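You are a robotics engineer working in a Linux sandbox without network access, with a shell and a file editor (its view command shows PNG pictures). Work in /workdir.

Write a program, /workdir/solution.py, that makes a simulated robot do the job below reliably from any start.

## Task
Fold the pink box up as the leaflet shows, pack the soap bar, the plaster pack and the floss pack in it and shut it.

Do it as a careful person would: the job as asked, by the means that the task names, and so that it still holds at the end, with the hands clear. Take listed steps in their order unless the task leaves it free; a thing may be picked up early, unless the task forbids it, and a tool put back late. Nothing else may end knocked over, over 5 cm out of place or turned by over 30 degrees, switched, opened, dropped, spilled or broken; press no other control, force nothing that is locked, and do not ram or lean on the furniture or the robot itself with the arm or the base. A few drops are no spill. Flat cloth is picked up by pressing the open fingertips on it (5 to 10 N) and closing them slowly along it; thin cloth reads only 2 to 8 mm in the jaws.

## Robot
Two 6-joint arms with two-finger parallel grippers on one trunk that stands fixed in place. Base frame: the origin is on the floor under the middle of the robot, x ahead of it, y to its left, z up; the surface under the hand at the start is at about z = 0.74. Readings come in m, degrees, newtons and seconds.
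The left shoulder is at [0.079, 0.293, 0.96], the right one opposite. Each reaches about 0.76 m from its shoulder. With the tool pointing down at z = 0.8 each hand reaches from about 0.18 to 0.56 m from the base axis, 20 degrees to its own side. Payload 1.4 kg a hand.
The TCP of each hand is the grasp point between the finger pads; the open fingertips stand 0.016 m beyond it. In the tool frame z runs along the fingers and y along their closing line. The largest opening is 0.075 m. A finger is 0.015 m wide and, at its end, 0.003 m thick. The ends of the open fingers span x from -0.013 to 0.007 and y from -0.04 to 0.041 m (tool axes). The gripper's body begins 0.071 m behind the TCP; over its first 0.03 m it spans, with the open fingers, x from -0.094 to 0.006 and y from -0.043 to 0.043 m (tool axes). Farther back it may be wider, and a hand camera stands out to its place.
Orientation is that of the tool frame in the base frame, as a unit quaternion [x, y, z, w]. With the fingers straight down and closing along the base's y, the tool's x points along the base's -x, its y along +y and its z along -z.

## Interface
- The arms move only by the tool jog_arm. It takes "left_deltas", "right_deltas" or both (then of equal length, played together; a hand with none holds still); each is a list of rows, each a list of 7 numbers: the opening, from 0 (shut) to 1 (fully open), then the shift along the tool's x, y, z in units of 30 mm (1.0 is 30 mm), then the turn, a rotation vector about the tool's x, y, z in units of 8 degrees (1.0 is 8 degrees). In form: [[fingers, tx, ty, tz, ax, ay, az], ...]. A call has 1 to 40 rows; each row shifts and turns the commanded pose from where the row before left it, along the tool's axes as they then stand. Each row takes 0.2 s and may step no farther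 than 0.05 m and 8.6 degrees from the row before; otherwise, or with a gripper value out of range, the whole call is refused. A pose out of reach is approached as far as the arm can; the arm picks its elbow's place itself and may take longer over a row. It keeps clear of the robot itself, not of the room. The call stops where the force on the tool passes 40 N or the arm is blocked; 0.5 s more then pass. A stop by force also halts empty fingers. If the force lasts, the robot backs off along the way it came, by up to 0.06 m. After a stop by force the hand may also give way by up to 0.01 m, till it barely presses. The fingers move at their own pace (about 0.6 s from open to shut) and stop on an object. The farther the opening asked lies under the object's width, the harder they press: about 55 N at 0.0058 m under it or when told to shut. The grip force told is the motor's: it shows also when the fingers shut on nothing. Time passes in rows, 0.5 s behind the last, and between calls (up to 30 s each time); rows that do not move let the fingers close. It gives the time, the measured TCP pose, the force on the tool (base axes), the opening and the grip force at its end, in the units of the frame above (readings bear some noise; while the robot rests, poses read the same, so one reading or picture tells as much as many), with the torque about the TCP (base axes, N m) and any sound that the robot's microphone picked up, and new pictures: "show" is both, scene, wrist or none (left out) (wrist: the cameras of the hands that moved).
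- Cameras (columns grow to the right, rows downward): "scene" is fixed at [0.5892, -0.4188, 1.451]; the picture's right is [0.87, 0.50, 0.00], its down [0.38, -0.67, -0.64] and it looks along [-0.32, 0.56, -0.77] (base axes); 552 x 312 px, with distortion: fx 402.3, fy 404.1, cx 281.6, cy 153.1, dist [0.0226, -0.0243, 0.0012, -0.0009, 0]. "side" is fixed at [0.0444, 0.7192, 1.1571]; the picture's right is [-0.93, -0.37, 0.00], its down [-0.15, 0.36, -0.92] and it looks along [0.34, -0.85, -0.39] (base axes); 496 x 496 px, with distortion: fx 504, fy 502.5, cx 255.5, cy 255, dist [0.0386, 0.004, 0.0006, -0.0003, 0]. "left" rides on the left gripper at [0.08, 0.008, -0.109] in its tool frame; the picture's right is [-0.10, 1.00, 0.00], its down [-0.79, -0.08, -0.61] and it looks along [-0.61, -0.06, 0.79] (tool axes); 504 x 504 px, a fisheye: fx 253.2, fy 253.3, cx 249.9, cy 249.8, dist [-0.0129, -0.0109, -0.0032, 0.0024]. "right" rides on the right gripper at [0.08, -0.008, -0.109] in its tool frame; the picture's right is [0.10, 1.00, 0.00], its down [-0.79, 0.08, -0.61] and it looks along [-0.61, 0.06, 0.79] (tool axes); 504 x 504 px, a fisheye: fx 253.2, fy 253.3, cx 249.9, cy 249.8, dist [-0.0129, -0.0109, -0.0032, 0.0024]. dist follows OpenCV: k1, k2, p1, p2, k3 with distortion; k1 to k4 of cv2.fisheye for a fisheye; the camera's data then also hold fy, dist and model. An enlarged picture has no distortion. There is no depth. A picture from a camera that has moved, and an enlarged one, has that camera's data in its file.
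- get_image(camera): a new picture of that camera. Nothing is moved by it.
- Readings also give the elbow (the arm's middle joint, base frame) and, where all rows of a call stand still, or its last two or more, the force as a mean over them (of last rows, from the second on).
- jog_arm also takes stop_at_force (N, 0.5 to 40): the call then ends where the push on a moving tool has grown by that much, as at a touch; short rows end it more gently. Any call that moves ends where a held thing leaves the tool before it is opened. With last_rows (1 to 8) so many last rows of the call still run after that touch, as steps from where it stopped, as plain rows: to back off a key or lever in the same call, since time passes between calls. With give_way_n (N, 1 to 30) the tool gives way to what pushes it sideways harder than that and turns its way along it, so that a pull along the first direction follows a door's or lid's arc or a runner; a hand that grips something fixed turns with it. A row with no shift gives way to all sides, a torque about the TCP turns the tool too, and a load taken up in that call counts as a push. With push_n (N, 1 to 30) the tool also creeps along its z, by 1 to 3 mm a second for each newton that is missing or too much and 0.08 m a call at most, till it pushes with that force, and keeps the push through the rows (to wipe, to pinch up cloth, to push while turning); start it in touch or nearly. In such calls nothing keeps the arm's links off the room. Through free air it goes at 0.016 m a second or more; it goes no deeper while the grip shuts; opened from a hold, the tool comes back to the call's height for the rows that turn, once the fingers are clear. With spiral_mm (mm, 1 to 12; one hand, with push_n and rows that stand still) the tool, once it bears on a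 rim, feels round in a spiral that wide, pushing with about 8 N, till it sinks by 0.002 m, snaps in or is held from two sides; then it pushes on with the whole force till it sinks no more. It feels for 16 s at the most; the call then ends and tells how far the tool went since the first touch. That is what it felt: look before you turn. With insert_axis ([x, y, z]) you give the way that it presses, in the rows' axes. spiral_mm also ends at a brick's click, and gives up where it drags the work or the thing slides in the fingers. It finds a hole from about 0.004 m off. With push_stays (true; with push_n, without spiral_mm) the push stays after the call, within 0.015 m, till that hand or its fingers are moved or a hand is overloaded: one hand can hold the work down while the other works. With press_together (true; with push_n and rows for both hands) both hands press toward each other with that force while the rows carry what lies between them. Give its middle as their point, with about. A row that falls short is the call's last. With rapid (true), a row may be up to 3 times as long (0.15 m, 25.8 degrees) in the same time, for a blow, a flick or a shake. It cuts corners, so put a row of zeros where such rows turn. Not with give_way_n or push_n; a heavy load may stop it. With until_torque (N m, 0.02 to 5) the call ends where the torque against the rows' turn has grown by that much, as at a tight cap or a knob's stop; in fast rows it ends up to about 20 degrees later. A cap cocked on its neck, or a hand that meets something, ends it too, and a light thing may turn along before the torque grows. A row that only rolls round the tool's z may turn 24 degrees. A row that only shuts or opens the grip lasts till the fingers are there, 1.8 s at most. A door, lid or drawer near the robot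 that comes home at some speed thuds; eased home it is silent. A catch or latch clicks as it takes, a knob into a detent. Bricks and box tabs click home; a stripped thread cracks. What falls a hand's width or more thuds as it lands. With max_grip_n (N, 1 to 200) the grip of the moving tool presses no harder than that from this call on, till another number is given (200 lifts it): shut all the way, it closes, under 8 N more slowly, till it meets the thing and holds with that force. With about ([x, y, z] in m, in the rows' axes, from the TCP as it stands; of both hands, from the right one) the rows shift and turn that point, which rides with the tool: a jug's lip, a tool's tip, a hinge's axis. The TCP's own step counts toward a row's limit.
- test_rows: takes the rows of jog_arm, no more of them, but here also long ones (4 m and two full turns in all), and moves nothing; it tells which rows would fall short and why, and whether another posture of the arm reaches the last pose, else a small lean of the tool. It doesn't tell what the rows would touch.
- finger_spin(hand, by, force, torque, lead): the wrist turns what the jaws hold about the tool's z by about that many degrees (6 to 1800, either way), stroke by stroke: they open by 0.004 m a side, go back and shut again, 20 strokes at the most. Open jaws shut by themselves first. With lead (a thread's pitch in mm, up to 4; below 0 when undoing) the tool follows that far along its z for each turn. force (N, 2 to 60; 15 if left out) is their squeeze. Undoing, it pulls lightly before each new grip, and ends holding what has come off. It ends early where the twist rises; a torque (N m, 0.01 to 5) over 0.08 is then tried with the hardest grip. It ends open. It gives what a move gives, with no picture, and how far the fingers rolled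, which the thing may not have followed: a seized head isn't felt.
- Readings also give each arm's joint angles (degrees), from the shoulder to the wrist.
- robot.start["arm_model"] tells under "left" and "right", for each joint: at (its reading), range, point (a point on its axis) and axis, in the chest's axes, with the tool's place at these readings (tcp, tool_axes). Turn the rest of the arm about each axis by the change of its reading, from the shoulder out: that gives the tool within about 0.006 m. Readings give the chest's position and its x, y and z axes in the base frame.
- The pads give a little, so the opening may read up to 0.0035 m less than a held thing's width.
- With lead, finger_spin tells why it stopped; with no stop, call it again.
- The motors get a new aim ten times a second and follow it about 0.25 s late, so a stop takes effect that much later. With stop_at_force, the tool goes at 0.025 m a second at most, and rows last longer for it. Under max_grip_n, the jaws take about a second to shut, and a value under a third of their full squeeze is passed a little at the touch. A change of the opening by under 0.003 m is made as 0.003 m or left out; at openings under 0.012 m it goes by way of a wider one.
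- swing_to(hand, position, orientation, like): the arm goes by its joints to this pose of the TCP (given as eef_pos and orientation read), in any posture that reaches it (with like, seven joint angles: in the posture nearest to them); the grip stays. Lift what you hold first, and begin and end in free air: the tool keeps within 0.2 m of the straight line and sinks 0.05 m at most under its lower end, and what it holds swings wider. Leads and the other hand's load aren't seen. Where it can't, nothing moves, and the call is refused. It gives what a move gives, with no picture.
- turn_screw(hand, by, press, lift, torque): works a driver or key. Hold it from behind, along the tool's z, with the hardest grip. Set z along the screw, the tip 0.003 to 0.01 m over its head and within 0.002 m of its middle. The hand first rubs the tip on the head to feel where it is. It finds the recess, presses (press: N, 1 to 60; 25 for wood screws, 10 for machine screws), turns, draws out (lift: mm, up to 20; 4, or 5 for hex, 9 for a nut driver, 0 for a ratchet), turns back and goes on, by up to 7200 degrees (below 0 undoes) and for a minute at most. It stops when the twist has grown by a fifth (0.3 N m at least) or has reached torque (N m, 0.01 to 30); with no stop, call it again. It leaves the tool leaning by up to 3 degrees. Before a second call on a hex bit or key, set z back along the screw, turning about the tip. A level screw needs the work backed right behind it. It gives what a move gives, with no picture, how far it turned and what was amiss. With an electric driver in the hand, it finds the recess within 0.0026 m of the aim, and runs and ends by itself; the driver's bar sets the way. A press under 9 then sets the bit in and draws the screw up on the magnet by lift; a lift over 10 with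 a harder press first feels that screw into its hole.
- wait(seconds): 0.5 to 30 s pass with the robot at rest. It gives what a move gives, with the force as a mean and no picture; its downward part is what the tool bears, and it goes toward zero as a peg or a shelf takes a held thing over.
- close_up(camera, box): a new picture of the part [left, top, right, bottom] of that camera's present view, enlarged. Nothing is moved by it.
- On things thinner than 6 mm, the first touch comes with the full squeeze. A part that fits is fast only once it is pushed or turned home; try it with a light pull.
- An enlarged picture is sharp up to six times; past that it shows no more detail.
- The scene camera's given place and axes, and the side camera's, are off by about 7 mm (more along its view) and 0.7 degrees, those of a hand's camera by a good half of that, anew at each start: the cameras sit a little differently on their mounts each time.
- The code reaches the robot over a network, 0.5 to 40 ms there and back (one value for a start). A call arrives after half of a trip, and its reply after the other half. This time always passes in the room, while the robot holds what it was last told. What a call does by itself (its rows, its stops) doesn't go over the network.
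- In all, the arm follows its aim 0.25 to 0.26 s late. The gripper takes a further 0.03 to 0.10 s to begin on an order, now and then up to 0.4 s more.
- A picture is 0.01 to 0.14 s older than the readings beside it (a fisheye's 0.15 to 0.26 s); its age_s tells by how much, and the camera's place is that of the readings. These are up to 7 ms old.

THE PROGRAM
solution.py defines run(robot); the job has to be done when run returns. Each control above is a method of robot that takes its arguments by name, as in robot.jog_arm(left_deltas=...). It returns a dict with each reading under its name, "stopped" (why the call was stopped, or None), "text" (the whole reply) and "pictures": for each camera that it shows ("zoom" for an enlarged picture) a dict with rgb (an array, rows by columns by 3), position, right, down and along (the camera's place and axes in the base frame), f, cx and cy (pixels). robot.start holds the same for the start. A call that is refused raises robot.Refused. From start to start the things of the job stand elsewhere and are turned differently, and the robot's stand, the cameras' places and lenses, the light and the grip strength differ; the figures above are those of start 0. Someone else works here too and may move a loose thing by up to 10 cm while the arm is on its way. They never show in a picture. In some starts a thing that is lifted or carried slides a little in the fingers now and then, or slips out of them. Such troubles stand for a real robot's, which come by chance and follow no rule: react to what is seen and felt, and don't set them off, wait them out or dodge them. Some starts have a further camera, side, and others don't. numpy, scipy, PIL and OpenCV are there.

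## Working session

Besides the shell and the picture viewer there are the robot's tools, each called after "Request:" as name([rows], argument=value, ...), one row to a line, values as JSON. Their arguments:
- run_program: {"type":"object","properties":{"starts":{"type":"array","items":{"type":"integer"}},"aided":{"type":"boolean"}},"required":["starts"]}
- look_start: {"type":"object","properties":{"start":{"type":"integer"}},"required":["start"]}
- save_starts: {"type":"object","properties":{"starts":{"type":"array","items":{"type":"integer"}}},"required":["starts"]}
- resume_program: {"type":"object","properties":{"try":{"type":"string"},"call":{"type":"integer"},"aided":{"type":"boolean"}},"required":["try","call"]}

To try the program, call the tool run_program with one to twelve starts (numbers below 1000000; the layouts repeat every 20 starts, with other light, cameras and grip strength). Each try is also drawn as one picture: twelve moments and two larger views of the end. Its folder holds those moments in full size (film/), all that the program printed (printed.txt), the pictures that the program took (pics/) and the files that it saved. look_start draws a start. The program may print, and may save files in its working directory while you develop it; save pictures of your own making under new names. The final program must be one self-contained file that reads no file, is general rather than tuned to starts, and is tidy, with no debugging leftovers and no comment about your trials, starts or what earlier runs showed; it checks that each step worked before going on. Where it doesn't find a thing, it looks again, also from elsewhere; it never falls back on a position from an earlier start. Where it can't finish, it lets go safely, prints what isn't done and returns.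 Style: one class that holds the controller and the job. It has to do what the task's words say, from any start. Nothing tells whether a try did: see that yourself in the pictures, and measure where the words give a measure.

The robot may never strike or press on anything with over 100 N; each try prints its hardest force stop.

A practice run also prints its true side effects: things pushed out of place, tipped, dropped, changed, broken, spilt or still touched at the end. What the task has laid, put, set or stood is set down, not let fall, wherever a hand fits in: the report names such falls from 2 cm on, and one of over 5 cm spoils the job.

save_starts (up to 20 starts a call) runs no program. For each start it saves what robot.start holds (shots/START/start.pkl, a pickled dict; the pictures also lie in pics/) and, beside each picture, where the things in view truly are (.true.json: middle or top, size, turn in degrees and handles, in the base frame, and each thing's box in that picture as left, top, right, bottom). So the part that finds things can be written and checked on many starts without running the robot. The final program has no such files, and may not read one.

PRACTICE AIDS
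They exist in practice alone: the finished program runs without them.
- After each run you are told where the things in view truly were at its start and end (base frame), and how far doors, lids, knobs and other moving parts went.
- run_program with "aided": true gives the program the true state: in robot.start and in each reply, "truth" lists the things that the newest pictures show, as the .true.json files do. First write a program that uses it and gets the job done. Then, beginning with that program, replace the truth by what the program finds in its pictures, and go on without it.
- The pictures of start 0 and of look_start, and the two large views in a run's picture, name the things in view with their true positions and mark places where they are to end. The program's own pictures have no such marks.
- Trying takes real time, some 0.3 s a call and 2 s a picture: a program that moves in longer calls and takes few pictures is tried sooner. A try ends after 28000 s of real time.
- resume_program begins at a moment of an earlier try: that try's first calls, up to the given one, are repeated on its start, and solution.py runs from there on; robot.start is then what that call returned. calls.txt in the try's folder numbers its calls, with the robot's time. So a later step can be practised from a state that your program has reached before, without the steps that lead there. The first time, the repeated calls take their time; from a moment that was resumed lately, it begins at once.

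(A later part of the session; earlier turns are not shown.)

```bash
cd /workdir && cat src/25_find.py
```

```text
    # ---------------------------------------------------------------- finding things

    def match_box(self, views, middle, yaws, span):
        def faces_at(yaw):
            shape = self.state[:SHAPE].copy()
            shape[BOX] = *middle, yaw
            return box_faces(shape)

        return match("box", views, faces_at, middle, yaws, span, 0.4, 4 * MM)

    def search_blank(self, views):
        """Place (x, y, yaw) of the flat blank anywhere before the robot, and its score."""
        middle, yaws = np.array([0.38, 0, TABLE]), np.radians(np.arange(-90, 270, 4))
        return best_match(self.match_box(views, middle, yaws, 0.32), middle, yaws, 4 * MM)

    def search_box(self, views):
        """Take the box to stand at the place near its last one that fits the views best."""
        for span, turns in ((0.12, np.arange(-36, 37, 6)), (0.03, np.arange(-6, 7, 3))):
            middle, yaws = self.state[:3].copy(), self.state[3] + np.radians(turns)
            self.state[[0, 1, 3]] = best_match(self.match_box(views, middle, yaws, span), middle, yaws, 4 * MM)[0]
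        self.unsettle(8, 4)

    def search_good(self, name, views, near=None, span=0.12):
        """Place (x, y, yaw) of a thing to pack, anywhere or near a place, and its score."""
        height = self.state[2] + GOODS[name][2] * MM * (1 if name == "floss pack" else 0.5)
        place, span = (np.array([0.5, 0, 0]), 0.45) if near is None else (near, span)
        for step, turns in ((3 * MM, np.arange(-90, 90, 10)), (2 * MM, np.arange(-12, 13, 4)), (MM, np.arange(-4, 5))):
            middle, yaws = np.r_[place[:2], height], place[2] + np.radians(turns)
            scores = match(name, views, lambda yaw: block_faces(name, (*middle[:2], yaw), self.state[2]), middle, yaws, span, 0.07, step)
            (place, score), span = best_match(scores, middle, yaws, step), 0.03 if step > 2 * MM else 0.01
        return place, score

    def find_blank(self):
        """Find the flat blank in all cameras' pictures, and take the side on which its lid lies."""
        self.state[2], self.state[HANDED] = TABLE, 1
        for hand in HANDS:
            self.park(hand)
        place, score = self.search_blank([self.view(name) for name in ("scene", *HANDS)])
        if score < 0.8:
            raise Failed("the flat pink box is not in sight")
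        self.state[[0, 1, 3]], self.state[HANDED] = place, np.sign(np.cos(place[2]))

    def find_box(self, creases):
        """Find the box again, with the hands parked, and see how these creases of it stand."""
        views = {name: self.view(name) for name in ("scene", *HANDS)}
        self.search_box(views.values())
        for _ in range(2):
            for name, view in views.items():
                self.fit_picture(name, view.picture)
            for crease in creases:
                self.choose_angle(crease, [self.placed(name, view.picture) for name, view in views.items()], self.angle(crease))

    def look_down(self, hand, x, y):
        """A view of the table around a place from above."""
        pose = self.leaning(hand, frame([x - 0.1, y, self.state[2] + 0.24], stance(0, 10)))
        self.travel(hand, Aim(pose, OPENING, ()), 200)
        return self.look(hand)

    def find_goods(self, names):
        """Look the table over with both hands' cameras for these things."""
        for x, spots in ((0.48, (0.22, 0.02)), (0.56, (0.32, 0.12)), (0.4, (0.32, 0.1))):
            views = []
            for hand, side in zip(HANDS, (1, -1)):
                views += [self.look_down(hand, x, side * y) for y in spots]
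                self.park(hand, 200)
            found = {name: self.search_good(name, views) for name in names}
            self.goods.update({name: place for name, (place, score) in found.items() if score > 1.3})
            names = [name for name, (_, score) in found.items() if score <= 1.3]
            if not names:
                return
        raise Failed(f"the {names[0]} is not in sight")

    def find_table_edge(self):
        """The table's near edge is the last dark line across the picture before the box."""
        picture = self.view("scene").picture
        self.fit_picture("scene", picture)
        middle, cells, step = np.array([0.3, 0, self.state[2]]), 200, 2 * MM
        rgb = balanced(overhead(self.placed("scene", picture), middle, cells, step))
        pale, light = np.abs(rgb - 1).max(-1) < 0.15, rgb.mean(-1)
        drop = pale[4:-2] & pale[6:] & (light[:-6] < 0.85 * light[4:-2]) & (light[:-6] > 0)
        places = middle[0] + (np.arange(len(drop)) - cells) * step
        lines = places[(drop.sum(1) > 50) & (places < self.state[0] - 0.08)]
        self.table_edge = lines.max() if len(lines) else self.state[0] - 0.13

    def survey(self):
        self.find_table_edge()
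        self.find_goods(list(GOODS))
        self.row_end = max(self.top_of(name)[:, 0].max() for name in GOODS)

    # ---------------------------------------------------------------- making room

    def top_of(self, name, place=None):
        """Points on the top of a thing to pack, where it lies or at another place."""
        x, y, yaw = self.goods[name] if place is None else place
        shares = np.linspace(-0.5, 0.5, 5)
        points = np.array(list(product(shares, shares, [1]))) * GOODS[name] * MM
        return carry(frame([x, y, self.state[2]], exp_turn(UP * yaw)), points)

    def obstacles(self, but):
        """Points on the robot's plate, on the box and on the things to pack, but for one."""
        poses = panel_poses(self.state)[0]
        return np.vstack([ROBOT_PLATE] + [carry(poses[name], GRIDS[name]) for name in PANELS if name != "base"]
                         + [self.top_of(name, place) for name, place in {**self.goods, **self.packed}.items() if name != but])

    @staticmethod
    def leeway(aim, points):
        """How far (mm) the points stay from the hand."""
        local, half = carry(np.linalg.inv(aim.pose), points) / MM, aim.width / 2
        blocks = [(-18, 7, half + 5, -1, 16), (-33, 7, half + 8, -18, -1), (-48, 7, half + 14, -30, -18), (-62, 7, half + 19, -42, -30),
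                  (-94, 7, max(half + 24, 43), -86, -42), (-75, -13, 31, -190, -86), (-15, 104, 21, -135, -103)]
        return min(outside(local, (x0, -y, z0), (x1, y, z1)) for x0, x1, y, z0, z1 in blocks)

    def over_good(self, place, yaw, lean, height, width, force=None):
        """Aim that puts the fingertips at a height over a place on the table."""
        axes, point = stance(np.degrees(yaw), lean), np.r_[place[:2], self.state[2] + height * MM]
        return Aim(frame(point - axes @ TIP * MM, axes), width, () if force is None else [(force, point)])

    def foot(self, hand):
        return self.forward(hand, self.joints[hand])[1][0][:2]

    def hands_for(self, place):
        return sorted(HANDS, key=lambda hand: np.linalg.norm(place[:2] - self.foot(hand)))

    def go_over(self, hand, aim):
        """Bring one hand over the things to pack, with the other out of the way."""
        height = 200 if self.angle("back wall") > 10 else 120
        self.park(HANDS[hand == "left"], height)
        self.travel(hand, aim, height)

    def sight(self, hand, name):
        """Look at a thing from close by. Returns whether it lies where it was thought to."""
        known = self.goods[name]
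        place, score = self.search_good(name, [self.view(hand)], known)
        if score < 0.65:
            self.park(hand, 200)
            self.find_goods([name])
            return False
        place[2] = known[2] + (place[2] - known[2] + np.pi / 2) % np.pi - np.pi / 2
        self.goods[name] = place
        return np.linalg.norm(place[:2] - known[:2]) < 12 * MM and abs(place[2] - known[2]) < 0.2

    def drag_path(self, hand, name, target):
        """Aims that slide a thing to the target with two fingertips on its top."""
        start, obstacles = self.goods[name], self.obstacles(name)
        way, out = target - start, start[:2] - self.foot(hand)
        push = 2.5 * np.r_[way[:2], 0] / max(np.linalg.norm(way[:2]), 0.03)

        def step(share, aside):
            yaw = np.arctan2(out[1], out[0]) + aside + (share - 0.2) * way[2]
            for lean in range(20, 48, 3):
                aim = self.over_good(start + share * way, yaw, lean, GOODS[name][2], GOODS[name][1] - 14, push * (share > 0) - 7 * UP)
                if self.within_reach(hand, [aim, drawn_back(aim, -10)]):
                    return aim if min(self.leeway(drawn_back(aim, 0, up), obstacles) for up in (0, 50, 100)) > 4 else None
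            return None

        for aside in np.radians([0, 20, -20, 40, -40, 60, -60]):
            path = [step(share, aside) for share in np.linspace(0, 1, 6)]
            if None not in path:
                return path
        raise Failed(f"the {name} is out of reach")

    def drag(self, name, target):
        """Slide a thing to the target (x, y, yaw); it is left alone if it is found to lie elsewhere than was thought."""
        hand = self.hands_for(self.goods[name])[0]
        self.go_over(hand, drawn_back(self.drag_path(hand, name, target)[0], 35, 25)._replace(width=OPENING))
        if self.sight(hand, name):
            path = self.drag_path(hand, name, target)
            self.move(hand, [drawn_back(path[0], 0, 10)], 15)
            self.settle(hand, drawn_back(path[0], 0, 10), 1.5 * MM)
            self.move(hand, [drawn_back(path[0], 0)] + path, 8)
            self.goods[name] = np.r_[carry(self.tool(hand), TIP * MM)[:2], target[2]]
            self.ease(hand, 12)
            self.move(hand, [drawn_back(Aim(self.tool(hand), OPENING, ()), 30, 20)])
            self.sight(hand, name)
        return hand

    def standing_at(self, site):
        """The box's x, y and yaw in the room for a site, whose y counts toward the lid and whose yaw brings the lid nearer."""
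        x, y, yaw = site
        return np.array([x, y, yaw] if self.state[HANDED] > 0 else [x, -y, np.pi - yaw])

    def room_at(self, place, stage, points):
        """How far (mm) the points are from the box's footprint at a place, and how much too near the robot it is."""
        box = box_frame([place[0], place[1], 0, place[2], self.state[HANDED]])
        local = carry(np.linalg.inv(box), points)[:, :2] / MM
        short = max(max(least, self.table_edge) - carry(box, np.r_[point, 0] * MM)[0] for point, least in stage.outposts)
        return min(outside(local, *corners) for corners in stage.footprint), max(short / MM, 0)

    def spare(self, name):
        """How far a thing can go back toward the end of the row."""
        spare = self.row_end - self.top_of(name)[:, 0].max()
        return spare if spare > 15 * MM else 0

    def make_room(self, name, side):
        """Slide the box by a side (0: flat) to where a stage of the work has room, and first push back what lies in the way."""
        stage = STAGES[name]
        lined_up = np.vstack([self.top_of(good) + self.spare(good) * X for good in self.goods] + [np.full((1, 3), 9.0)])

        def cost(place):
            room, short = self.room_at(place, stage, lined_up)
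            miss = place - self.standing_at((stage.x, stage.y, 0))
            miss[2] = (miss[2] + np.pi) % (2 * np.pi) - np.pi
            return np.square([*(miss / (0.02, 0.025, 0.09)), max(14 - room, 0) / 4, short / 2]).sum()

        sites = product(stage.x + np.arange(-0.05, 0.061, 0.005), stage.y + np.arange(-0.03, 0.031, 0.015), np.radians(np.arange(-8, 11, 2)))
        best = min(map(self.standing_at, sites), key=cost)
        for good in list(self.goods):
            for _ in range(3):
                room = self.room_at(best, stage, self.top_of(good))[0]
                if room < 8 and self.spare(good):
                    self.park(self.drag(good, self.goods[good] + min(self.spare(good), (25 - room) * MM) * X))
        for _ in range(2):
            if cost(self.state[[0, 1, 3]]) > cost(best) + 3:
                self.park(self.shift_box(side, best) if side else self.drag_blank(best))

    # ---------------------------------------------------------------- folding
```

```bash
cd /workdir && cat src/30_fold.py
```

```text
    # ---------------------------------------------------------------- folding

    def calibrate(self):
        """Show the blank to each hand's camera from the postures in which the hand will work."""
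        views = [((20, 30, 105), 40, 15), ((0, 60, 55), 90, 25), ((-50, -20, 55), 90, 20), ((60, 0, 55), 80, 30), ((0, 40, 65), 0, 10)]
        for end in (1, -1):
            self.park(self.hand_at(end))
        for end in (1, -1):
            hand = self.hand_at(end)
            for number, ((x, y, z), yaw, lean) in enumerate(views):
                aims = [self.aim((x + out, end * y, z), stance(-end * yaw, lean), OPENING) for out in range(0, 100, 10)]
                aim = next((aim for aim in aims if self.leeway(aim, ROBOT_PLATE) > 20), aims[-1])
                self.travel(hand, aim._replace(pose=self.leaning(hand, aim.pose)), 60)
                picture = self.view(hand).picture
                if number < 3:
                    self.find_fingertips(hand, picture)
                self.look(hand, self.placed(hand, picture))
            self.park(hand)

    def press_on(self, hand, x, y, axes, force=21):
        """Hold the card down on the table with the shut fingers."""
        point = np.array([x, y, 3])
        for share in (1, 0.75):
            self.travel(hand, self.aim(point - 55 * axes[:, 2], axes))
            self.look(hand)
            self.move(hand, [self.aim(point - 12 * axes[:, 2], axes)], 20)
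            if self.move(hand, [self.aim(point, axes), self.aim(point, axes, force=-share * force * UP)], 10):
                return
        raise Failed(f"the {hand} hand cannot hold the card down")

    def pinch_lean(self, hand, name, edge, yaw, width=62, least=0):
        """The least lean with which the hand can pinch up this edge; None if there is none."""
        outward = crease_of(name)[1]
        outer, inside = round(outward @ turn(UP, yaw) @ Y), edge + (4 - width) * outward + 3 * UP
        for lean in range(least, 35, 5):
            aims = [self.aim(inside, stance(yaw, lean, outer * roll), width, -outer) for roll in (-3, 32)]
            if self.within_reach(hand, aims):
                return lean
        return None

    def pinch_lift(self, hand, name, edge, yaw, width, least_lean):
        """Pinch a lying panel's edge against a fingertip pressed on the card, and roll the hand to lift it."""
        outward = crease_of(name)[1]
        outer, beyond = round(outward @ turn(UP, yaw) @ Y), edge + 4 * outward
        inside, lean = beyond - width * outward + 3 * UP, self.pinch_lean(hand, name, edge, yaw, width, least_lean)
        if lean is None:
            raise Failed(f"the {name} is out of reach")
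        level = stance(yaw, lean, -outer * 2.8)
        self.travel(hand, self.aim(beyond + 14 * UP, level, width, outer))
        self.look(hand)
        poised = self.aim(beyond + 7 * UP, level, width, outer)
        self.move(hand, [poised])
        self.settle(hand, poised)
        for down in [slant * X - UP for slant in (0, 0.15, 0.3, 0.4)]:
            landed = self.aim(inside, level, width, -outer, 20 * down, -6 * UP)
            if self.clear_of_robot(hand, landed):
                break
        if self.move(hand, [self.aim(beyond, level, width, outer, -3 * UP), landed], 6):
            width = self.jaws(hand, 2, 17)
            inside = np.r_[self.fingertip(hand, -outer)[:2], 3]
            for roll, seconds in ((11, 2.5), (21, 2), (29, 1)):
                rolled = self.aim(inside, stance(yaw, lean, outer * roll), width, -outer, 24 * down, 4 * UP)
                if hand not in self.adrift and self.width(hand) > 25 and self.move(hand, [rolled._replace(width=2)], 10):
                    self.wait(seconds)
        self.let_go(hand, self.width(hand) + 14, 0, 40)

    def folded(self, name, point):
        """Where a point of the flat blank now is in the box frame."""
        return carry(np.linalg.inv(box_frame(self.state)) @ panel_poses(self.state)[0][name], np.multiply(point, MM)) / MM

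    def start_fold(self, hand, names, edge, yaw, width, least_lean=0):
        """Pinch up the lying panels, of which the last bears the edge, until the edge stays off the table."""
        outer = round(crease_of(names[-1])[1] @ turn(UP, yaw) @ Y)
        for _ in range(6):
            if self.folded(names[-1], edge)[2] <= 11:
                self.pinch_lift(hand, names[-1], edge, yaw, width, least_lean)
                for name in names:
                    self.expect(name, self.angle(name) + 8 / len(names), 10 / len(names))
                self.unsettle(3, 1)
                self.travel(hand, self.aim(edge + 55 * UP, stance(yaw, 22), OPENING, outer), 50)
                self.look(hand)
        if self.folded(names[-1], edge)[2] <= 11:
            raise Failed(f"the {names[-1]} does not come off the table")

    def overfold(self, hand, name):
        """Push a started panel over past upright with the pad of the outer finger, so that its crease sets."""
        fold = FOLDS[name]
        edge = np.array(fold.edge)
        point, outward = crease_of(name)
        length = (edge - point) @ outward
        hinge = edge - length * outward
        outer, axes = round(outward @ turn(UP, fold.yaw) @ Y), stance(fold.yaw, fold.lean)

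        def place(angle):
            c, s = polar(angle)
            if angle <= 90:
                return hinge + (1.5 + length * c) * outward + max(length * s - 9, 3) * UP
            return hinge + ((length - 9) * c + 1.5 * s) * outward + (1.5 + (length - 9) * s - 1.5 * c) * UP

        def pad(angle, clear=0.0, push=0.0):
            c, s = polar(angle)
            preload = np.clip((70 - angle) / 30, 0, 1)
            force = push * (c * UP - s * outward - preload * (c * outward + s * UP))
            return self.aim(place(angle) + clear * outward, axes, length + 14, outer, force)

        self.travel(hand, pad(self.angle(name), 9))
        self.look(hand)
        self.move(hand, [pad(angle, 0, 4) for angle in np.linspace(self.angle(name), 70, 4)], 6)
        push = 4.0
        for angle in np.r_[np.arange(80, fold.top, 10), fold.top, fold.top]:
            self.move(hand, [pad(angle, 0, push)], 8)
            c, s = polar(angle)
            lag = (place(angle) - self.fingertip(hand, outer)) @ (c * UP - s * outward)
            push = np.clip(push + 0.12 * lag, 2, 12)
        self.wait(4)
        self.move(hand, [pad(angle) for angle in np.linspace(fold.top, fold.rest, 4)] + [pad(fold.rest, 16)], 8)
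        self.expect(name, fold.rest, 6)

    def crease(self, name):
        """Fold a side, a wing or the flap up from the table, while the other hand holds the card down."""
        fold = FOLDS[name]
        pusher, holder = self.hand_at(fold.end), self.hand_at(-fold.end)
        for _ in range(2):
            if self.angle(name) < fold.least:
                self.park(holder)
                self.start_fold(pusher, [name], np.array(fold.edge), fold.yaw, fold.width)
                self.press_on(holder, *fold.hold, stance(*fold.axes))
                self.overfold(pusher, name)
                self.ease(holder, 0, 50)
                self.inspect(pusher, name, fold.rest)
                self.park(holder)
        if self.angle(name) < fold.least - 8:
            raise Failed(f"the {name} does not stay up")

    def on_side(self, side, along, height):
        """The point of a side wall's plane at this height."""
        c, s = polar(self.angle(SIDE[side] + " side"))
        return np.array([side * (86.5 + (height - 1.5) * c / s), along, height])

    def grip_wall(self, hand, point, axes, force=25, width=36):
        """Take a standing wall between the fingers."""
        self.travel(hand, self.aim(point - 40 * axes[:, 2], axes, width))
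        self.look(hand)
        self.move(hand, [self.aim(point, axes, width)], 15)
        self.settle(hand, self.aim(point, axes, width), 1.5 * MM)
        if np.linalg.norm(self.fingertip(hand) - point) > 8 or self.jaws(hand, 0, force) < 0.8:
            raise Failed("the wall is not between the fingers")

    def side_grip(self, side, end, along, lean, height):
        """The point and the tool axes with which the hand at that end grips a side."""
        return self.on_side(side, end * along, height), stance(-end * 90, lean, -end * side * (88 - self.angle(SIDE[side] + " side")))

    def hold_upright(self, hand, side, along, axes, force=15):
        """Grip a side so that it stands square, and press the box onto the table by it."""
        point = np.array([side * 86.5, along, 23])
        self.grip_wall(hand, point, axes, 40, 52)
        self.move(hand, [self.aim(point, axes, force=-force * UP)], 8)

    def let_go(self, hand, width=36, back=45, rise=0):
        """Stop pressing, open the fingers and draw them back along their length."""
        self.ease(hand)
        self.jaws(hand, width)
        self.ease(hand, rise, back)

    def sliding(self, place, aim):
        """The aim, carried along with the box on its way to a place (x, y, yaw)."""
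        start = box_frame(self.state)
        change = place - self.state[[0, 1, 3]]
        change[2] = (change[2] + np.pi) % (2 * np.pi) - np.pi
        path = []
        for share in np.linspace(0, 1, 7):
            x, y, yaw = self.state[[0, 1, 3]] + share * change
            motion = box_frame([x, y, self.state[2], yaw, self.state[HANDED]]) @ np.linalg.inv(start)
            path.append(Aim(motion @ aim.pose, aim.width, [(force, carry(motion, point)) for force, point in aim.pushes]))
        return path

    def shift_box(self, side, place):
        """Slide the box to a place by a side that stands."""
        for lean, end in product((10, 20, 30), (-1, 1)):
            hand, (point, axes) = self.hand_at(end), self.side_grip(side, end, 10, lean, 29)
            if self.within_reach(hand, self.sliding(place, self.aim(point - 45 * axes[:, 2], axes))[::3]):
                break
        self.park(self.hand_at(-end))
        self.grip_wall(hand, point, axes)
        self.move(hand, self.sliding(place, self.aim(point + 2 * UP, axes)), 12)
        self.state[[0, 1, 3]] = place
        self.move(hand, [self.aim(point, axes)])
        self.unsettle(4, 2)
        self.let_go(hand)
        self.look(hand)
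        return hand

    def drag_blank(self, place):
        """Slide the flat blank to a place with two fingertips on its base."""
        hand, point, axes = self.hands_for(self.state)[0], np.array([0, 0, 3]), stance(0, 24)
        pull = 4 * box_frame(self.state)[:3, :3].T @ unit([*(place[:2] - self.state[:2]), 0])
        self.travel(hand, self.aim(point + 15 * UP, axes, 70))
        self.move(hand, [self.aim(point, axes, 70, force=-12 * UP)], 6)
        self.move(hand, self.sliding(place, self.aim(point, axes, 70, force=pull - 12 * UP)), 10)
        self.state[[0, 1, 3]] = *carry(self.tool(hand), TIP * MM)[:2], place[2]
        self.unsettle(6, 5)
        self.ease(hand, 90)
        self.look(hand)
        return hand

    def fold_sides(self):
        """Begin with the side that is within reach; the box is then slid by it to where the other is."""
        def first_side():
            return max((1, -1), key=lambda side: (self.angle(SIDE[side] + " side") > 10, side * (0.36 - self.state[0])))

        name = SIDE[first_side()] + " side"
        if self.angle(name) < 10 and self.pinch_lean(self.hand_at(-1), name, np.array(FOLDS[name].edge), 90) is None:
            self.make_room("blank", 0)
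        first = first_side()
        self.crease(SIDE[first] + " side")
        self.make_room(SIDE[-first] + " side", first)
        self.crease(SIDE[-first] + " side")

    def fold_ear(self, side, end):
        """Sweep an ear inward past square with the shut fingers, while the other hand holds its wall."""
        name = f"{SIDE[side]} {END[end]} ear"
        sweeper, holder = self.hand_at(end), self.hand_at(-end)
        hinge, axes = self.on_side(side, end * 78.3, 27), stance(-end * 90, 37)

        def tip(angle, clear, push=0.0):
            c, s = polar(angle)
            along, ahead = np.array([-side * s, end * c, 0]), np.array([-side * c, -end * s, 0])
            return self.aim(hinge + 38 * along - clear * ahead, axes, force=push * ahead)

        self.travel(sweeper, tip(self.angle(name), 22), 80)
        self.grip_wall(holder, *self.side_grip(side, -end, 45, 34, 28))
        self.move(sweeper, [tip(angle, 6, 1.5) for angle in np.r_[np.arange(self.angle(name), 145, 20), 152]], 8)
        self.wait(3)
        if gap(self.tool(sweeper), tip(152, 6).pose)[0] > 15 * MM:
            raise Failed(f"the {name} does not give way")
        self.move(sweeper, [tip(135, 8), tip(110, 12)], 10)
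        self.ease(sweeper, 55)
        self.let_go(holder)
        self.inspect(sweeper, name, 92)

    def fold_ears(self):
        self.make_room("front", 1)
        for side, end in product((1, -1), (1, -1)):
            name = f"{SIDE[side]} {END[end]} ear"
            if self.angle(name) < 70:
                self.fold_ear(side, end)
            if self.angle(name) < 70:
                raise Failed(f"the {name} does not stay in")

    def at_front(self, finger, x, row):
        y, z, lean, roll, width, ahead, up = row
        return self.aim((x, y, z), stance(0, lean, roll), width, finger, ahead * Y + up * UP)

    def trace(self, hand, finger, x, path):
        """Lead a fingertip through a table of places in a plane across the front wall."""
        rows = [[np.interp(place, range(len(path)), column) for column in np.transpose(path)] for place in np.arange(0, len(path) - 0.9, 0.5)]
        self.follow(hand, [self.at_front(finger, x, row) for row in rows])

    def hook_inner_wall(self, hand, x=-18):
        """Get under the inner wall's edge and push it over, leaning on the edge so that the front wall stays low."""
        edge = self.folded("inner wall", (x, -184.2, 0))[1]
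        scoop = stance(0, 0, 40)
        start = self.aim((x, edge - 10, 5), scoop)
        self.travel(hand, start, 70)
        self.settle(hand, start)
        self.move(hand, [self.aim((x, edge - 8, 2), scoop, force=-UP), self.aim((x, edge + 11, 3), scoop, force=Y)], 6)
        self.trace(hand, 1, x, HOOK)
        self.wait(2)
        self.move(hand, [self.aim((x, y, z), stance(0, 0, -15)) for y, z in ((-125, 66), (-155, 70), (-165, 100))], 10)

    def roll_front(self, hand, x=-58):
        """Keep the front wall up with one finger, and press the inner wall over the ears with the other."""
        y, z, _, roll = RAISE[0][:4]
        self.move(hand, [self.aim((x, y - 20, z + up), stance(0, 0, roll), OPENING, -1) for up in (70, 5)])
        self.trace(hand, -1, x, RAISE)
        self.move(hand, [self.at_front(-1, x, row) for row in PRESS], 6)
        for ahead, down in ((0, 16), (-2, 19), (1, 22), (-4, 24), (2, 25), (-5, 26), (2, 26), (-5, 26)):
            height = self.fingertip(hand, 1)[2]
            if height < 29 or not self.move(hand, [self.at_front(-1, x, (-83, height - 4, 0, 6, 39, ahead, -down))], 6):
                break
        if self.fingertip(hand, 1)[2] > 42:
            raise Failed("the inner wall does not go down over the ears")
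        self.trace(hand, -1, x, SQUEEZE)

    def lock_front(self, hand, x=-60):
        """Squeeze the rolled wall square and bear on its ridge with the palm until both tabs click home."""
        def bear(force, width):
            pose = self.aim((x, -83, 23), stance(0, -27), width, -1).pose
            aim = Aim(pose, width, [(-force * UP, carry(pose, [-0.09, 0, -0.065]))])
            return self.insist(hand, aim)

        self.clicks = 0
        for width in (9.3, 9.1, 9.5, 8.7, 9.2, 9.8, 8.3, 9.3):
            self.jaws(hand, 15)
            if not bear(10, 15) or self.fingertip(hand)[2] > 42:
                break
            self.jaws(hand, width)
            for force in (24, 29):
                if self.clicks < 2 and bear(force, width) and self.reading[hand + "_grip_force"] < 30:
                    self.wait(2)
            bear(10, width)
            if self.clicks >= 2:
                break
        self.jaws(hand, 18)
        self.let_go(hand, 40, 60)
        if self.clicks < 2:
            raise Failed("the inner wall's tabs do not click into the base")
        for name, degrees in (("front wall", 89.5), ("wall top", 81), ("inner wall", 98.5), ("far side", 88.8), ("near side", 88.8),
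                              ("far front ear", 89.6), ("near front ear", 89.6)):
            self.expect(name, degrees, 0.7)
        self.unsettle(4, 3)
        self.look(hand)

    def fold_front(self):
        roller, holder = self.hand_at(-1), self.hand_at(1)
        self.make_room("front", 1)
        self.start_fold(roller, ["wall top", "inner wall"], np.array([15, -184.2, 0]), 0, 69, 12)
        self.hold_upright(holder, -1, 41, stance(-90, 34, -4.5), 20)
        self.hook_inner_wall(roller)
        self.roll_front(roller)
        self.let_go(holder)
        self.lock_front(roller)
```

```bash
cd /workdir && cat src/40_lid.py src/45_pack.py src/50_job.py
```

```text
    def fold_lid(self):
        for stage, names in (("far wing", ("flap", "far wing")), ("near wing", ("near wing",))):
            if any(self.angle(name) < FOLDS[name].least for name in names):
                self.make_room(stage, 1)
                for name in names:
                    self.crease(name)

    def lift_lid(self, hand, top=60):
        """Take the flap and swing the lid and the back wall up by it, so that a finger fits under them."""
        flap = self.angle("flap")

        def grip(angle):
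            (c, s), (cf, sf) = polar(angle), polar(angle + flap)
            return np.array([0, 81.6 + 202 * c + 17 * cf, 1.5 + 202 * s + 17 * sf]), stance(0, 20, angle + flap - 90)

        def held(angle, pull):
            c, s = polar(angle)
            return self.aim(*grip(angle), force=pull * np.array([0, c - s, s + c]))

        self.grip_wall(hand, *grip(0), 25, 30)
        self.move(hand, [held(angle, 1.5) for angle in np.linspace(5, top, 8)], 12)
        self.wait(4)
        self.move(hand, [held(angle, 0) for angle in np.linspace(top, 0.65 * (top - 20), 4)], 12)
        self.let_go(hand, 30, 35)
        self.expect("back wall", 0.65 * (top - 25), 6)
        self.expect("lid", 0, 3)

    def behind_lid(self, angle, radius, width, push=0.0, roll=-68):
        """Aim that sets the upper fingertip behind the lid, at an angle and a radius about the back wall's crease."""
        c, s = polar(angle)
        point = np.array([0, 81.6 + radius * c + 3 * s, 1.5 + radius * s - 3 * c])
        return self.aim(point, stance(0, 10, roll), width, -1, push * np.array([0, -s, 0.5 * c]))

    def raise_back(self):
        """Stand the back wall up, with the lid on it, while the other hand holds the base down."""
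        lifter, holder = self.hand_at(1), self.hand_at(-1)
        self.make_room("packing", 1)
        self.bring_within_reach()
        self.park(lifter)
        self.press_on(holder, 0, 15, stance(90, 33), 18)
        self.lift_lid(lifter)
        self.travel(lifter, self.behind_lid(14, 255, 26), 150)
        path = (14, 178), (30, 178), (46, 170), (48, 110), (52, 72)
        self.move(lifter, [self.behind_lid(angle, radius, 26) for angle, radius in path], 12)
        self.follow(lifter, [self.behind_lid(angle, 66, 26, 3) for angle in (65, 78, 88, 92)])
        self.wait(5)
        self.move(lifter, [self.behind_lid(angle, radius, 26) for angle, radius in ((85, 66), (60, 68), (40, 85), (20, 255))], 15)
        self.expect("lid", 2, 5)
        self.ease(holder, 70)
        self.inspect(holder, "back wall", 43)
        if self.angle("back wall") < 28:
            raise Failed("the back wall does not stay up")

    def over_lid(self, lid, push=0.0, width=60):
        """Aim that backs the back wall with one fingertip and holds the lid that far above level with the other."""
        c, s = polar(lid)
        lower = np.array([0, 84.6, 44])
        roll = lid + np.degrees(np.arcsin((3 + 6.5 * c - 3 * s) / width))
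        return self.aim(lower, stance(0, 10, -roll), width, 1, -push * Y, 2.3 * np.array([0, -s, -c]))

    def on_flap(self, lid, flap, clear=0.0):
        """A point outside the flap, and the way into it there, with the lid that far above level."""
        c, s = polar(flap - lid)
        inward = np.array([0, s, -c])
        hinge = np.array([0, 81.6, 50.5]) + 152.9 * np.array([0, -1, 1]) * np.r_[0, polar(lid)]
        return hinge + 30 * np.array([0, -c, -s]) - (2.5 + clear) * inward, inward

    def lower_lid(self, closer, tucker):
        """Bring the lid over with its wings inside the sides, while the other hand backs the front wall."""
        cradle = stance(0, 10, 52)

        def backing(down, ahead):
            return self.aim((0, -78, 53), cradle, 11, 1, ahead * Y - down * UP)

        self.travel(tucker, self.aim((0, -110, 85), cradle, 11, 1))
        self.look(tucker)
        self.move(tucker, [self.aim((0, -90, 66), cradle, 11, 1)])
        self.settle(tucker, self.aim((0, -81, 58), cradle, 11, 1))
        self.move(tucker, [backing(2, 0), backing(9, 2)], 8)
        self.travel(closer, self.behind_lid(20, 255, 26), 190)
        self.move(closer, [self.behind_lid(angle, radius, 26) for angle, radius in ((30, 150), (40, 90), (50, 70))], 15)
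        self.follow(closer, [self.behind_lid(angle, 66, 26, 2.5) for angle in (65, 78, 90)])
        self.follow(closer, [self.over_lid(lid, 1, width) for lid, width in ((64, 40), (60, 60), (52, 60), (45, 60), (38, 60), (31, 60), (24, 60))])
        self.move(closer, [self.over_lid(24, 0.5)], 6)
        self.ease(tucker, 3, 45)

    def tuck_flap(self, closer, tucker):
        """Fold the flap in past square while the lid comes down, so that it enters behind the inner wall."""
        tuck = stance(0, 10, 35)
        self.move(tucker, [self.aim((0, -118, 105), tuck)])
        point, inward = self.on_flap(24, 60, 8)
        self.move(tucker, [self.aim(point, tuck)])
        backed, offset = self.fingertip(closer, 1)[1], np.zeros(3)
        for lid, flap, push in ((24, 70, 1), (23, 84, 2), (22, 98, 3), (21, 110, 3.5), (17, 109, 3.5), (13.5, 106, 3.5)):
            point, inward = self.on_flap(lid, flap, -0.8 * push)
            self.move_both({tucker: [self.aim(point + offset, tuck, force=push * unit(inward + Y))], closer: [self.over_lid(lid, 0.4 * push)]}, 5)
            point[1] += self.fingertip(closer, 1)[1] - backed
            offset = np.clip(offset + 0.7 * (point - self.fingertip(tucker)), -15, 15)
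        self.move_both({tucker: [self.aim(point + (0, -14, 2), tuck)], closer: [self.over_lid(9, 0)]}, 5)

    def press_home(self, closer, tucker):
        top = stance(0, 10, 30)
        self.move(tucker, [self.aim((0, -100, 100), top), self.aim((0, -50, 95), top)])
        self.move_both({tucker: [self.aim((0, -55, 70), top, force=-2 * UP), self.aim((0, -58, 52), top, force=-8 * UP)],
                        closer: [self.over_lid(6), self.over_lid(1)]}, 6)
        self.wait(5)
        self.ease(closer, 60)
        self.ease(tucker, 50)

    def shut(self):
        closer, tucker = self.hand_at(1), self.hand_at(-1)
        self.park(closer, 200)
        self.lower_lid(closer, tucker)
        self.tuck_flap(closer, tucker)
        self.press_home(closer, tucker)
        self.park(closer)
        for name, degrees in (("back wall", 88), ("flap", 86), ("far wing", 91), ("near wing", 91)):
            self.expect(name, degrees, 3)
        self.travel(tucker, self.aim((-20, -90, 110), stance(0, 15, 20), OPENING))
        self.wait(3)
        self.inspect(tucker, "lid", 93)
        self.park(tucker)
        if self.angle("back wall") + self.angle("lid") < 172:
            raise Failed("the lid does not stay shut")

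    # ---------------------------------------------------------------- packing

    def in_slot(self, name, lean, height, force=None):
        """Aim over a thing's place in the box; the hand leans less than it is asked to where its camera needs the room."""
        while lean > 8 and self.leeway(self.aim((*SLOTS[name], 7), stance(0, lean)), ROBOT_PLATE) < 15:
            lean -= 4
        return self.aim((*SLOTS[name], height), stance(0, lean), force=force)

    def plan_grasp(self, name, place, obstacles, margin):
        """A hand, yaw and lean with which the thing can be taken across its width at this place and set in the box."""
        for lean, hand in product((20, 15, 25, 30), self.hands_for(place)):
            out = np.r_[unit(place[:2] - self.foot(hand)), 0]
            yaw = place[2] + np.pi * (out @ turn(UP, np.degrees(place[2])) @ X < 0)
            for yaw in (yaw, yaw + np.pi):
                aims = [self.over_good(place + out * margin * MM, yaw, lean, height, AGAPE) for height in (4, 72)]
                if (self.within_reach(hand, aims + [self.in_slot(name, lean, height) for height in (7, 72)])
                        and min(self.leeway(aim, obstacles) for aim in aims) > 2 + margin / 2):
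                    return hand, yaw, lean
        return None

    def handy_place(self, name, obstacles):
        """The nearest place to which a thing can be slid so that a hand can take it."""
        start = self.goods[name]
        moves = np.array(list(product(np.arange(-150, 46, 15) * MM, np.arange(-120, 121, 30) * MM, np.radians([0, 20, -20, 40, -40]))))
        for move in sorted(moves, key=lambda move: np.linalg.norm(move * (1, 1, 0.08))):
            tops = [self.top_of(name, start + share * move) for share in (0.4, 0.7, 1)]
            nearest = [np.linalg.norm(top[:, None, :2] - obstacles[obstacles[:, 2] < top[0, 2] + 0.02, :2], axis=-1).min() for top in tops]
            if (min(nearest) > 12 * MM and tops[-1][:, 0].max() < self.row_end + 5 * MM
                    and self.plan_grasp(name, start + move, obstacles, 15)):
                return start + move
        raise Failed(f"there is no place at which the {name} could be taken")

    def bring_within_reach(self):
        """Slide those things nearer that could not be taken where they lie once the lid is up."""
        for name in sorted(self.goods, key=lambda name: abs(self.goods[name][1] - self.state[1])):
            for _ in range(3):
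                lying, self.state[FOLD["back wall"]] = self.state[FOLD["back wall"]], np.radians(45)
                obstacles, self.state[FOLD["back wall"]] = self.obstacles(name), lying
                if self.plan_grasp(name, self.goods[name], obstacles, 5) is None:
                    self.drag(name, self.handy_place(name, obstacles))

    def grasp(self, name):
        """Take a thing between the fingers. Returns the hand, its yaw and its lean."""
        obstacles = self.obstacles(name)
        for _ in range(8):
            plan = self.plan_grasp(name, self.goods[name], obstacles, 0)
            if plan is None:
                self.drag(name, self.handy_place(name, obstacles))
                continue
            hand, yaw, lean = plan
            yaw -= self.goods[name][2]
            self.go_over(hand, self.over_good(self.goods[name], self.goods[name][2] + yaw, lean, 72, OPENING))
            if not self.sight(hand, name):
                continue
            place, width = self.goods[name], GOODS[name][1]
            above, down = (self.over_good(place, place[2] + yaw, lean, height, AGAPE) for height in (30, 4))
            if not self.within_reach(hand, [above, down]):
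                continue
            self.move(hand, [above], 20)
            self.settle(hand, above, 1.5 * MM)
            self.move(hand, [down], 8)
            self.settle(hand, down, 1.5 * MM)
            if abs(self.jaws(hand, 0, 10) - width) < 10:
                self.carried = hand, down._replace(width=0)
                return hand, place[2] + yaw, lean
            self.jaws(hand, AGAPE)
            self.ease(hand, 60)
        raise Failed(f"the {name} cannot be taken")

    def carry_path(self, name, hand, yaw, lean):
        """The lowest way from where a thing is held to over its place in the box that keeps the hand off the lid."""
        place, box, obstacles = self.goods[name], box_frame(self.state), self.obstacles(name)
        turned = (np.arctan2(box[1, 0], box[0, 0]) - yaw + np.pi) % (2 * np.pi) - np.pi
        paths = []
        for height, level, share in product((72, 95), (40, 10), (0.2, 0, 0.4)):
            beside = place[:2] - max(box[:2, 1] @ (place[:2] - box[:2, 3]) - level * MM, 0) * box[:2, 1]
            lifted = self.over_good(place, yaw, lean, 72, 0), self.over_good(beside, yaw + share * turned, lean, height, 0)
            poses = [self.leaning(hand, aim.pose) for aim in lifted] + [self.in_slot(name, lean, 72).pose]
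            room = min(self.leeway(Aim(between(a, b, part), 50, ()), obstacles) for a, b in zip(poses, poses[1:]) for part in np.linspace(0.1, 1, 10))
            paths.append((min(room, 10), [Aim(pose, 0, ()) for pose in poses]))
        return max(paths, key=lambda path: path[0])[1]

    def put_in(self, name, hand, yaw, lean):
        """Carry the held thing over the far side, and set it down in the box."""
        width = self.width(hand)
        if self.move(hand, self.carry_path(name, hand, yaw, lean), 20) and self.width(hand) > width - 6:
            self.look(hand)
            over = self.in_slot(name, lean, 35)
            if self.move(hand, [self.in_slot(name, lean, 66), over], 12):
                self.settle(hand, over, 1.5 * MM)
                self.move(hand, [self.in_slot(name, lean, 7, force=-1.5 * UP)], 6)
        self.jaws(hand, width + 8)
        self.carried = None
        self.move(hand, [drawn_back(Aim(self.tool(hand), width + 8, ()), 0, up) for up in (3, 75)], 15)

    def is_inside(self, name):
        x, y, _ = carry(np.linalg.inv(box_frame(self.state)), self.top_of(name).mean(0)) / MM
        return abs(x) < 60 and abs(y) < 55

    def pack_good(self, name):
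        for _ in range(4):
            hand, yaw, lean = self.grasp(name)
            self.put_in(name, hand, yaw, lean)
            self.goods[name] = np.r_[carry(self.tool(hand), TIP * MM)[:2], self.state[3]]
            self.move(hand, [Aim(self.leaning(hand, drawn_back(Aim(self.tool(hand), 0, ()), 0, 15).pose), OPENING, ())])
            self.sight(hand, name)
            if self.is_inside(name):
                self.packed[name] = self.goods.pop(name)
                return
        raise Failed(f"the {name} does not stay in the box")

    def pack(self):
        for name in sorted(self.goods, key=lambda name: abs(self.goods[name][1] - self.state[1])):
            self.pack_good(name)

    # ---------------------------------------------------------------- the job

    def set_up(self):
        self.find_blank()
        self.calibrate()
        self.survey()

    def back_off(self):
        """Set down what is carried, let go of the box and park the hands."""
        if self.carried:
            (hand, aim), self.carried = self.carried, None
            self.travel(hand, aim, 72)
        for hand in HANDS:
            self.let_go(hand, self.width(hand) + 15)
        for hand in HANDS:
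            self.park(hand, 200)

    def attempt(self, step, creases, tries=4):
        """Do a step, and after a mishap find the box again and begin the step anew. Returns whether it got done."""
        for number in range(tries + 1):
            try:
                if number:
                    self.back_off()
                if number == tries:
                    break
                if number and step != self.set_up:
                    self.find_box(creases)
                step()
                return True
            except (Failed, self.robot.Refused) as trouble:
                print(f"Mishap: {trouble}.")
        return False

    def steps(self):
        """The steps of the job, each with the creases that a mishap in it may leave at an unknown angle."""
        sides, ears = ([name for name in CREASES if name.endswith(kind)] for kind in ("side", "ear"))
        return [("find the box and the things", self.set_up, []),
                ("fold the sides up", self.fold_sides, sides),
                ("fold the ears in", self.fold_ears, sides + ears),
                ("roll the front wall", self.fold_front, ["front wall", "wall top", "inner wall"] + sides),
                ("crease the lid's wings and flap", self.fold_lid, ["flap", "far wing", "near wing"]),
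                ("raise the back wall", self.raise_back, ["back wall", "lid"]),
                ("pack the things", self.pack, ["back wall", "lid"]),
                ("shut the lid", self.shut, ["back wall", "lid"])]

    def do_job(self):
        steps = self.steps()
        for number, (_, step, creases) in enumerate(steps):
            if not self.attempt(step, creases):
                print("Not done:", "; ".join(words for words, _, _ in steps[number:]) + ".")
                return
        print("The box is folded, packed and shut.")


def run(robot):
    BoxPacker(robot).do_job()
```

```bash
cd /workdir && cat dev/harness.py dev/full.py dev/fresh.py dev/tail.py dev/a1.py lg.sh mk20.sh; ls dev
```

```text
import pickle, time, inspect
np.set_printoptions(precision=1, suppress=True, linewidth=190)
SHORT={'far side':'FS','near side':'NS','far front ear':'ff','near front ear':'nf','far back ear':'fb','near back ear':'nb','front wall':'FW','wall top':'WT','inner wall':'IW','back wall':'BW','lid':'LID','far wing':'fw','near wing':'nw','flap':'FL'}
def truth_name(k,handed):
    f,n=('right','left') if handed>0 else ('left','right')
    return k.replace('far',f).replace('near ',n+' ').replace('wing','lid wing').replace('flap','lid flap')
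class Dev(BoxPacker):
    tries=3;verbose=1;cheat=False;finger=0;clicks=0;adrift=set()
    def truth(s,r=None):
        d=s.__dict__.setdefault('known',{})
        d.update({t['name'].replace('pink box ',''):t for t in (r or s.reading).get('truth',[])});return d
    def true_shape(s):
        t=s.truth();b=t.get('pink box');sh=s.state[:SHAPE].copy()
        if b is None or s.mock:return sh
        sh[:2]=b['centre'][:2];sh[3]=np.radians(b['yaw'])
        for k in SHORT:
            n=truth_name(k,sh[HANDED])
            if n in t:sh[FOLD[k]]=np.radians(t[n]['now'])
        return sh
    @property
    def mock(s): return type(s.robot.r).__name__=='Mock'
    def say(s,tag,*hands):
        if s.mock:return
        t=s.truth();b=t.get('pink box');o='%5.1f #%d %s:'%(s.reading['time'],s.robot.n,tag)
        for h in hands:o+=' %s%s w%.1f g%.0f F%s'%(h[0].upper(),s.fingertip(h,s.finger),s.width(h),s.reading[h+'_grip_force'],np.round(s.reading[h+'_force']).astype(int))
        if b:
            sh=s.true_shape();o+=' box(%.0f %.0f %.1f t%.0f)'%(sh[0]*1000,sh[1]*1000,b['yaw'],b['tilt'])
            o+=' '+' '.join('%s%.0f'%(SHORT[k],np.degrees(sh[FOLD[k]])) for k in SHORT if abs(sh[FOLD[k]])>0.015)
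        ex=[l for l in s.reading['text'].split('\n') if not l.startswith(('left_','right_','chest','time','stops so','left joints','right joints','truth'))]
        print(o,*[e[:200] for e in ex])
    def box_from_truth(s):
        t=s.truth(s.robot.start)['pink box'];s.state[:5]=t['centre'][0],t['centre'][1],0.74,np.radians(t['yaw']),np.sign(np.cos(np.radians(t['yaw'])))
    def caller(s):
        own={n for n in dir(Dev) if n in Dev.__dict__}|{'move','move_both','jog','travel','settle','ease','follow','trace'}
        for f in inspect.stack(0)[2:]:
            if f.function not in own and not f.function.startswith('<'):return f.function
    def jog(s,steps,**k):
        if s.mock:s.robot.r.tag=s.caller()
        q0={h:s.read_joints(h) for h in steps};r=super().jog(steps,**k)
        if not s.mock:
            with open('jogs.pkl','ab') as f:pickle.dump(dict(n=s.robot.n,who=s.caller(),ok=r,q0=q0,steps=steps,reading={k:v for k,v in s.reading.items() if k not in('pictures','text','truth')}),f)
        if s.verbose>1 or not r or 'heard' in s.reading:s.say(s.caller(),*steps)
        return r
    split=False
    def move(s,hand,aims,*a,**k):
        if not s.split:return super().move(hand,aims,*a,**k)
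        return all([super(Dev,s).move(hand,[aim],*a,**k) for aim in aims])
    def inspect(s,hand,name,degrees):
        if s.mock:return s.expect(name,degrees,3)
        return super().inspect(hand,name,degrees)
    def fit_view(s,name,view):
        r=super().fit_view(name,view);s.misses.append(round(r*1000));return r
    def look(s,name,view=None):
        if s.mock:return View(s.robot.start['pictures'][name],np.eye(4))
        view=view or BoxPacker.view(s,name);s.misses=[]
        before={k:(v.copy() if hasattr(v,'copy') else v) for k,v in s.__dict__.items() if k in('state','covariance','joints','slack')}
        t0=s.tool(name)
        try:return super().look(name,view)
        finally:
            sh=s.true_shape();d=s.state[:SHAPE]-sh;d[3]=(d[3]+np.pi)%(2*np.pi)-np.pi
            pickle.dump(dict(before,name=name,picture=view.picture,true=sh,after=s.state.copy(),reading={k:v for k,v in s.reading.items() if k not in('pictures','text')},model=s.model,chest=s.chest,mount=s.mount),open('look_%03d.pkl'%s.robot.n,'wb'))
            if s.verbose:print('   look #%d %s %s: m%s err%s %.1f'%(s.robot.n,name,s.caller(),s.misses,d[:3]*1000,np.degrees(d[3])),*['%s%+.0f'%(SHORT[k],np.degrees(d[FOLD[k]])) for k in SHORT if abs(d[FOLD[k]])>0.035],'hand%s'%((s.tool(name)-t0)[:3,3]*1000))
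    TAGS=dict(set_up='cal',fold_sides='sides',fold_ears='ears',fold_front='front',fold_lid='lid',raise_back='back',pack='packed',shut='end')
    def attempt(s,step,*a):
        class W:
            def __eq__(w,o):return step==o
            def __ne__(w,o):return step!=o
            def __call__(w):
                try:step()
                except Exception as e:
                    import traceback;s.say('MISHAP %s %s'%(type(e).__name__,[x.name for x in traceback.extract_tb(e.__traceback__)][1:]));raise
        r=super().attempt(W(),*a)
        if step.__name__ in('set_up','pack','shut') and r and not s.mock:print(s.goods_err(GOODS))
        if r:s.ckpt(s.TAGS[step.__name__])
        return r
    def find_box(s,creases):
        if s.mock:return
        V=[];v0=s.view;s.view=lambda n:V.append((n,v0(n))) or V[-1][1]
        before={k:(v.copy() if hasattr(v,'copy') else v) for k,v in s.__dict__.items() if k in('state','covariance','joints','slack','model','chest','mount')}
        try:super().find_box(creases)
        finally:del s.view
        sh=s.true_shape();d=s.state[:SHAPE]-sh;pickle.dump(dict(before,V=[(n,v.picture) for n,v in V],true=sh),open('fbox_%03d.pkl'%s.robot.n,'wb'))
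        print('   find_box #%d err%s %.1f'%(s.robot.n,d[:3]*1000,(np.degrees(d[3])+180)%360-180),*['%s%+.0f'%(SHORT[k],np.degrees(d[FOLD[k]])) for k in SHORT if abs(d[FOLD[k]])>0.035])
    def crease(s,name):
        super().crease(name);s.say('creased '+name)
    def goods_err(s,names):
        t=s.truth();o=[]
        for g in names:
            p={**s.goods,**s.packed}[g]
            if g in t:o.append('%s(%.0f %.0f %.0f) true(%.0f %.0f %.0f %.0f t%d)'%(g[:4],p[0]*1000,p[1]*1000,np.degrees(p[2]),*np.array(t[g]['centre'])*1000,t[g]['yaw'],t[g]['tilt']))
        return ' '.join(o)
    def search_good(s,name,views,*a,**k):
        if not s.mock:pickle.dump(dict(v=[tuple(v) for v in views],name=name,a=a,state=s.state,goods=s.goods,T=s.truth()),open('view_%03d.pkl'%s.robot.n,'wb'))
        r=super().search_good(name,views,*a,**k);s.score=r[1];return r
    def sight(s,hand,name):
        r=super().sight(hand,name);print('   sight #%d %s %s sc%.2f %s'%(s.robot.n,s.caller(),r,s.score,s.goods_err([name])));return r
    def shift_box(s,side,place):
        print('   shift to',place*[1000,1000,57.3]);r=super().shift_box(side,place);s.say('shifted');return r
    def drag(s,name,target):
        print('   drag',name,'to',target*[1000,1000,57.3]);return super().drag(name,target)
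    def zoom(s,cam,P,w):
        if s.mock:return
        P=carry(box_frame(s.state),np.array(P)*MM);p=s.robot.start['pictures'][cam]
        c=s.camera(cam,p)[0];u=project(p,c,P);k=p['f']*w*MM/((P-c[:3,3])@c[:3,2])/2;H,W=p['rgb'].shape[:2];ky=k*H/W
        return s.robot.close_up(camera=cam,box=[int(max(0,u[0]-k)),int(max(0,u[1]-ky)),int(min(W,u[0]+k)),int(min(H,u[1]+ky))])
    def ckpt(s,tag):
        if s.mock:return
        s.say('CKPT '+tag)
        d={k:v for k,v in s.__dict__.items() if k not in('robot',)};d['start0']=s.robot.start;d['n']=s.robot.n
        pickle.dump(d,open('ck_%s.pkl'%tag,'wb'))
class Count:
    def __init__(s,r,n=0): s.r=r;s.n=n;s.start=r.start;s.Refused=r.Refused
    def __getattr__(s,k):
        def f(**kw):
            s.n+=1;return getattr(s.r,k)(**kw)
        return f
def fresh(robot,cls=None):
    s=(cls or Dev)(Count(robot))
    if s.mock:robot.bind(s)
    return s
def resume(robot,path,cls=None):
    d=pickle.load(open('/workdir/runs/%s/ck_%s.pkl'%tuple(path.split(':')),'rb'));s=object.__new__(cls or Dev);st=d.pop('start0');n=d.pop('n');s.__dict__.update(d);s.robot=Count(robot,n);s.robot.start=st
    if s.mock:robot.r=dict(s.reading);robot.bind(s)
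    return s
def go(s,after=None,until=None):
    L=[x[1:] for x in s.steps()];names=[s.TAGS[f.__name__] for f,_ in L]
    for n,f in list(zip(names,L))[names.index(after)+1 if after else 0:]:
        if not s.attempt(*f,s.tries):print('NOT DONE',n);return
        if n==until:break
    print('DONE')
def run(robot):
    s=fresh(robot);s.truth(robot.start);go(s)


_run=run
def run(robot):
    try: _run(robot)
    except Failed as e: print('FAILED',e)
    finally:
        if type(robot).__name__!='Mock': print(' '*2600)
def say(s,tag,*hands):
    t=s.truth();sh=s.true_shape();o='#%d %s'%(s.robot.n,tag[:6])
    for h in hands:o+=' %s%s w%.0f F%s'%(h[0].upper(),np.round(s.fingertip(h,1)).astype(int),s.width(h),np.round(s.reading[h+'_force']).astype(int))
    b=t['pink box'];o+=' b(%.0f %.0f %.0f t%.0f) '%(sh[0]*1000,sh[1]*1000,b['yaw'],b['tilt'])
    o+=' '.join('%s%.0f'%(SHORT[k],np.degrees(sh[FOLD[k]])) for k in ('back wall','lid','far wing','near wing','flap'))
    print(o.replace('  ',' ').replace('[ ','['),s.reading.get('heard',''),(s.reading.get('stopped') or '')[:60])
Dev.say=say
def run(robot):
    s=resume(robot,'064_start2:packed');s.verbose=2;s.tries=1;go(s,'packed')
#!/bin/bash
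# lg.sh RUN [grep -v pattern]
cd /workdir; grep -v '^ *$' runs/$1/printed.txt | sed -E 's/FS(8[89]|9[0-2]) NS(8[89]|9[0-2]) ff(89|9[01]) nf(89|9[01]) //; s/FW(89|90) WT(79|8[0-9]) IW(9[0-9]|10[01]) ?//; s/fb(88|89|9[01]) nb(88|89|9[01]) ?//; s/  +/ /g; s/\[ /[/g' | cut -c1-${W:-200}
#!/bin/bash
cd /workdir; ./mk.sh dev/m.py && (python3 mock.py $1 0 1 2 3 4 5 6 7 8 9 > /tmp/m1.txt 2>&1 & python3 mock.py $1 10 11 12 13 14 15 16 17 18 19 > /tmp/m2.txt 2>&1; wait); cat /tmp/m1.txt /tmp/m2.txt | sed 's/  near:.*//' | grep -v '^FAILED\|^$' | tr -d '\n' | sed 's/start /\n/g; s/  */ /g' | cut -c1-330
a1.py
a2.py
a3.py
ag.py
ag2.py
blk.py
body.py
brief.py
e1.py
e2.py
e3.py
e4.py
e5.py
e6.py
e7.py
e8.py
e9.py
fresh.py
fric.py
full.py
geom.py
harness.py
ins.py
it.py
it2.py
it3.py
it4.py
it5.py
iw.py
jl.py
lib0.py
m.py
mv.py
mv2.py
ns.py
pin.py
pz.py
rows.py
slot.py
st.py
stiff.py
tail.py
top.py
vw.py
```

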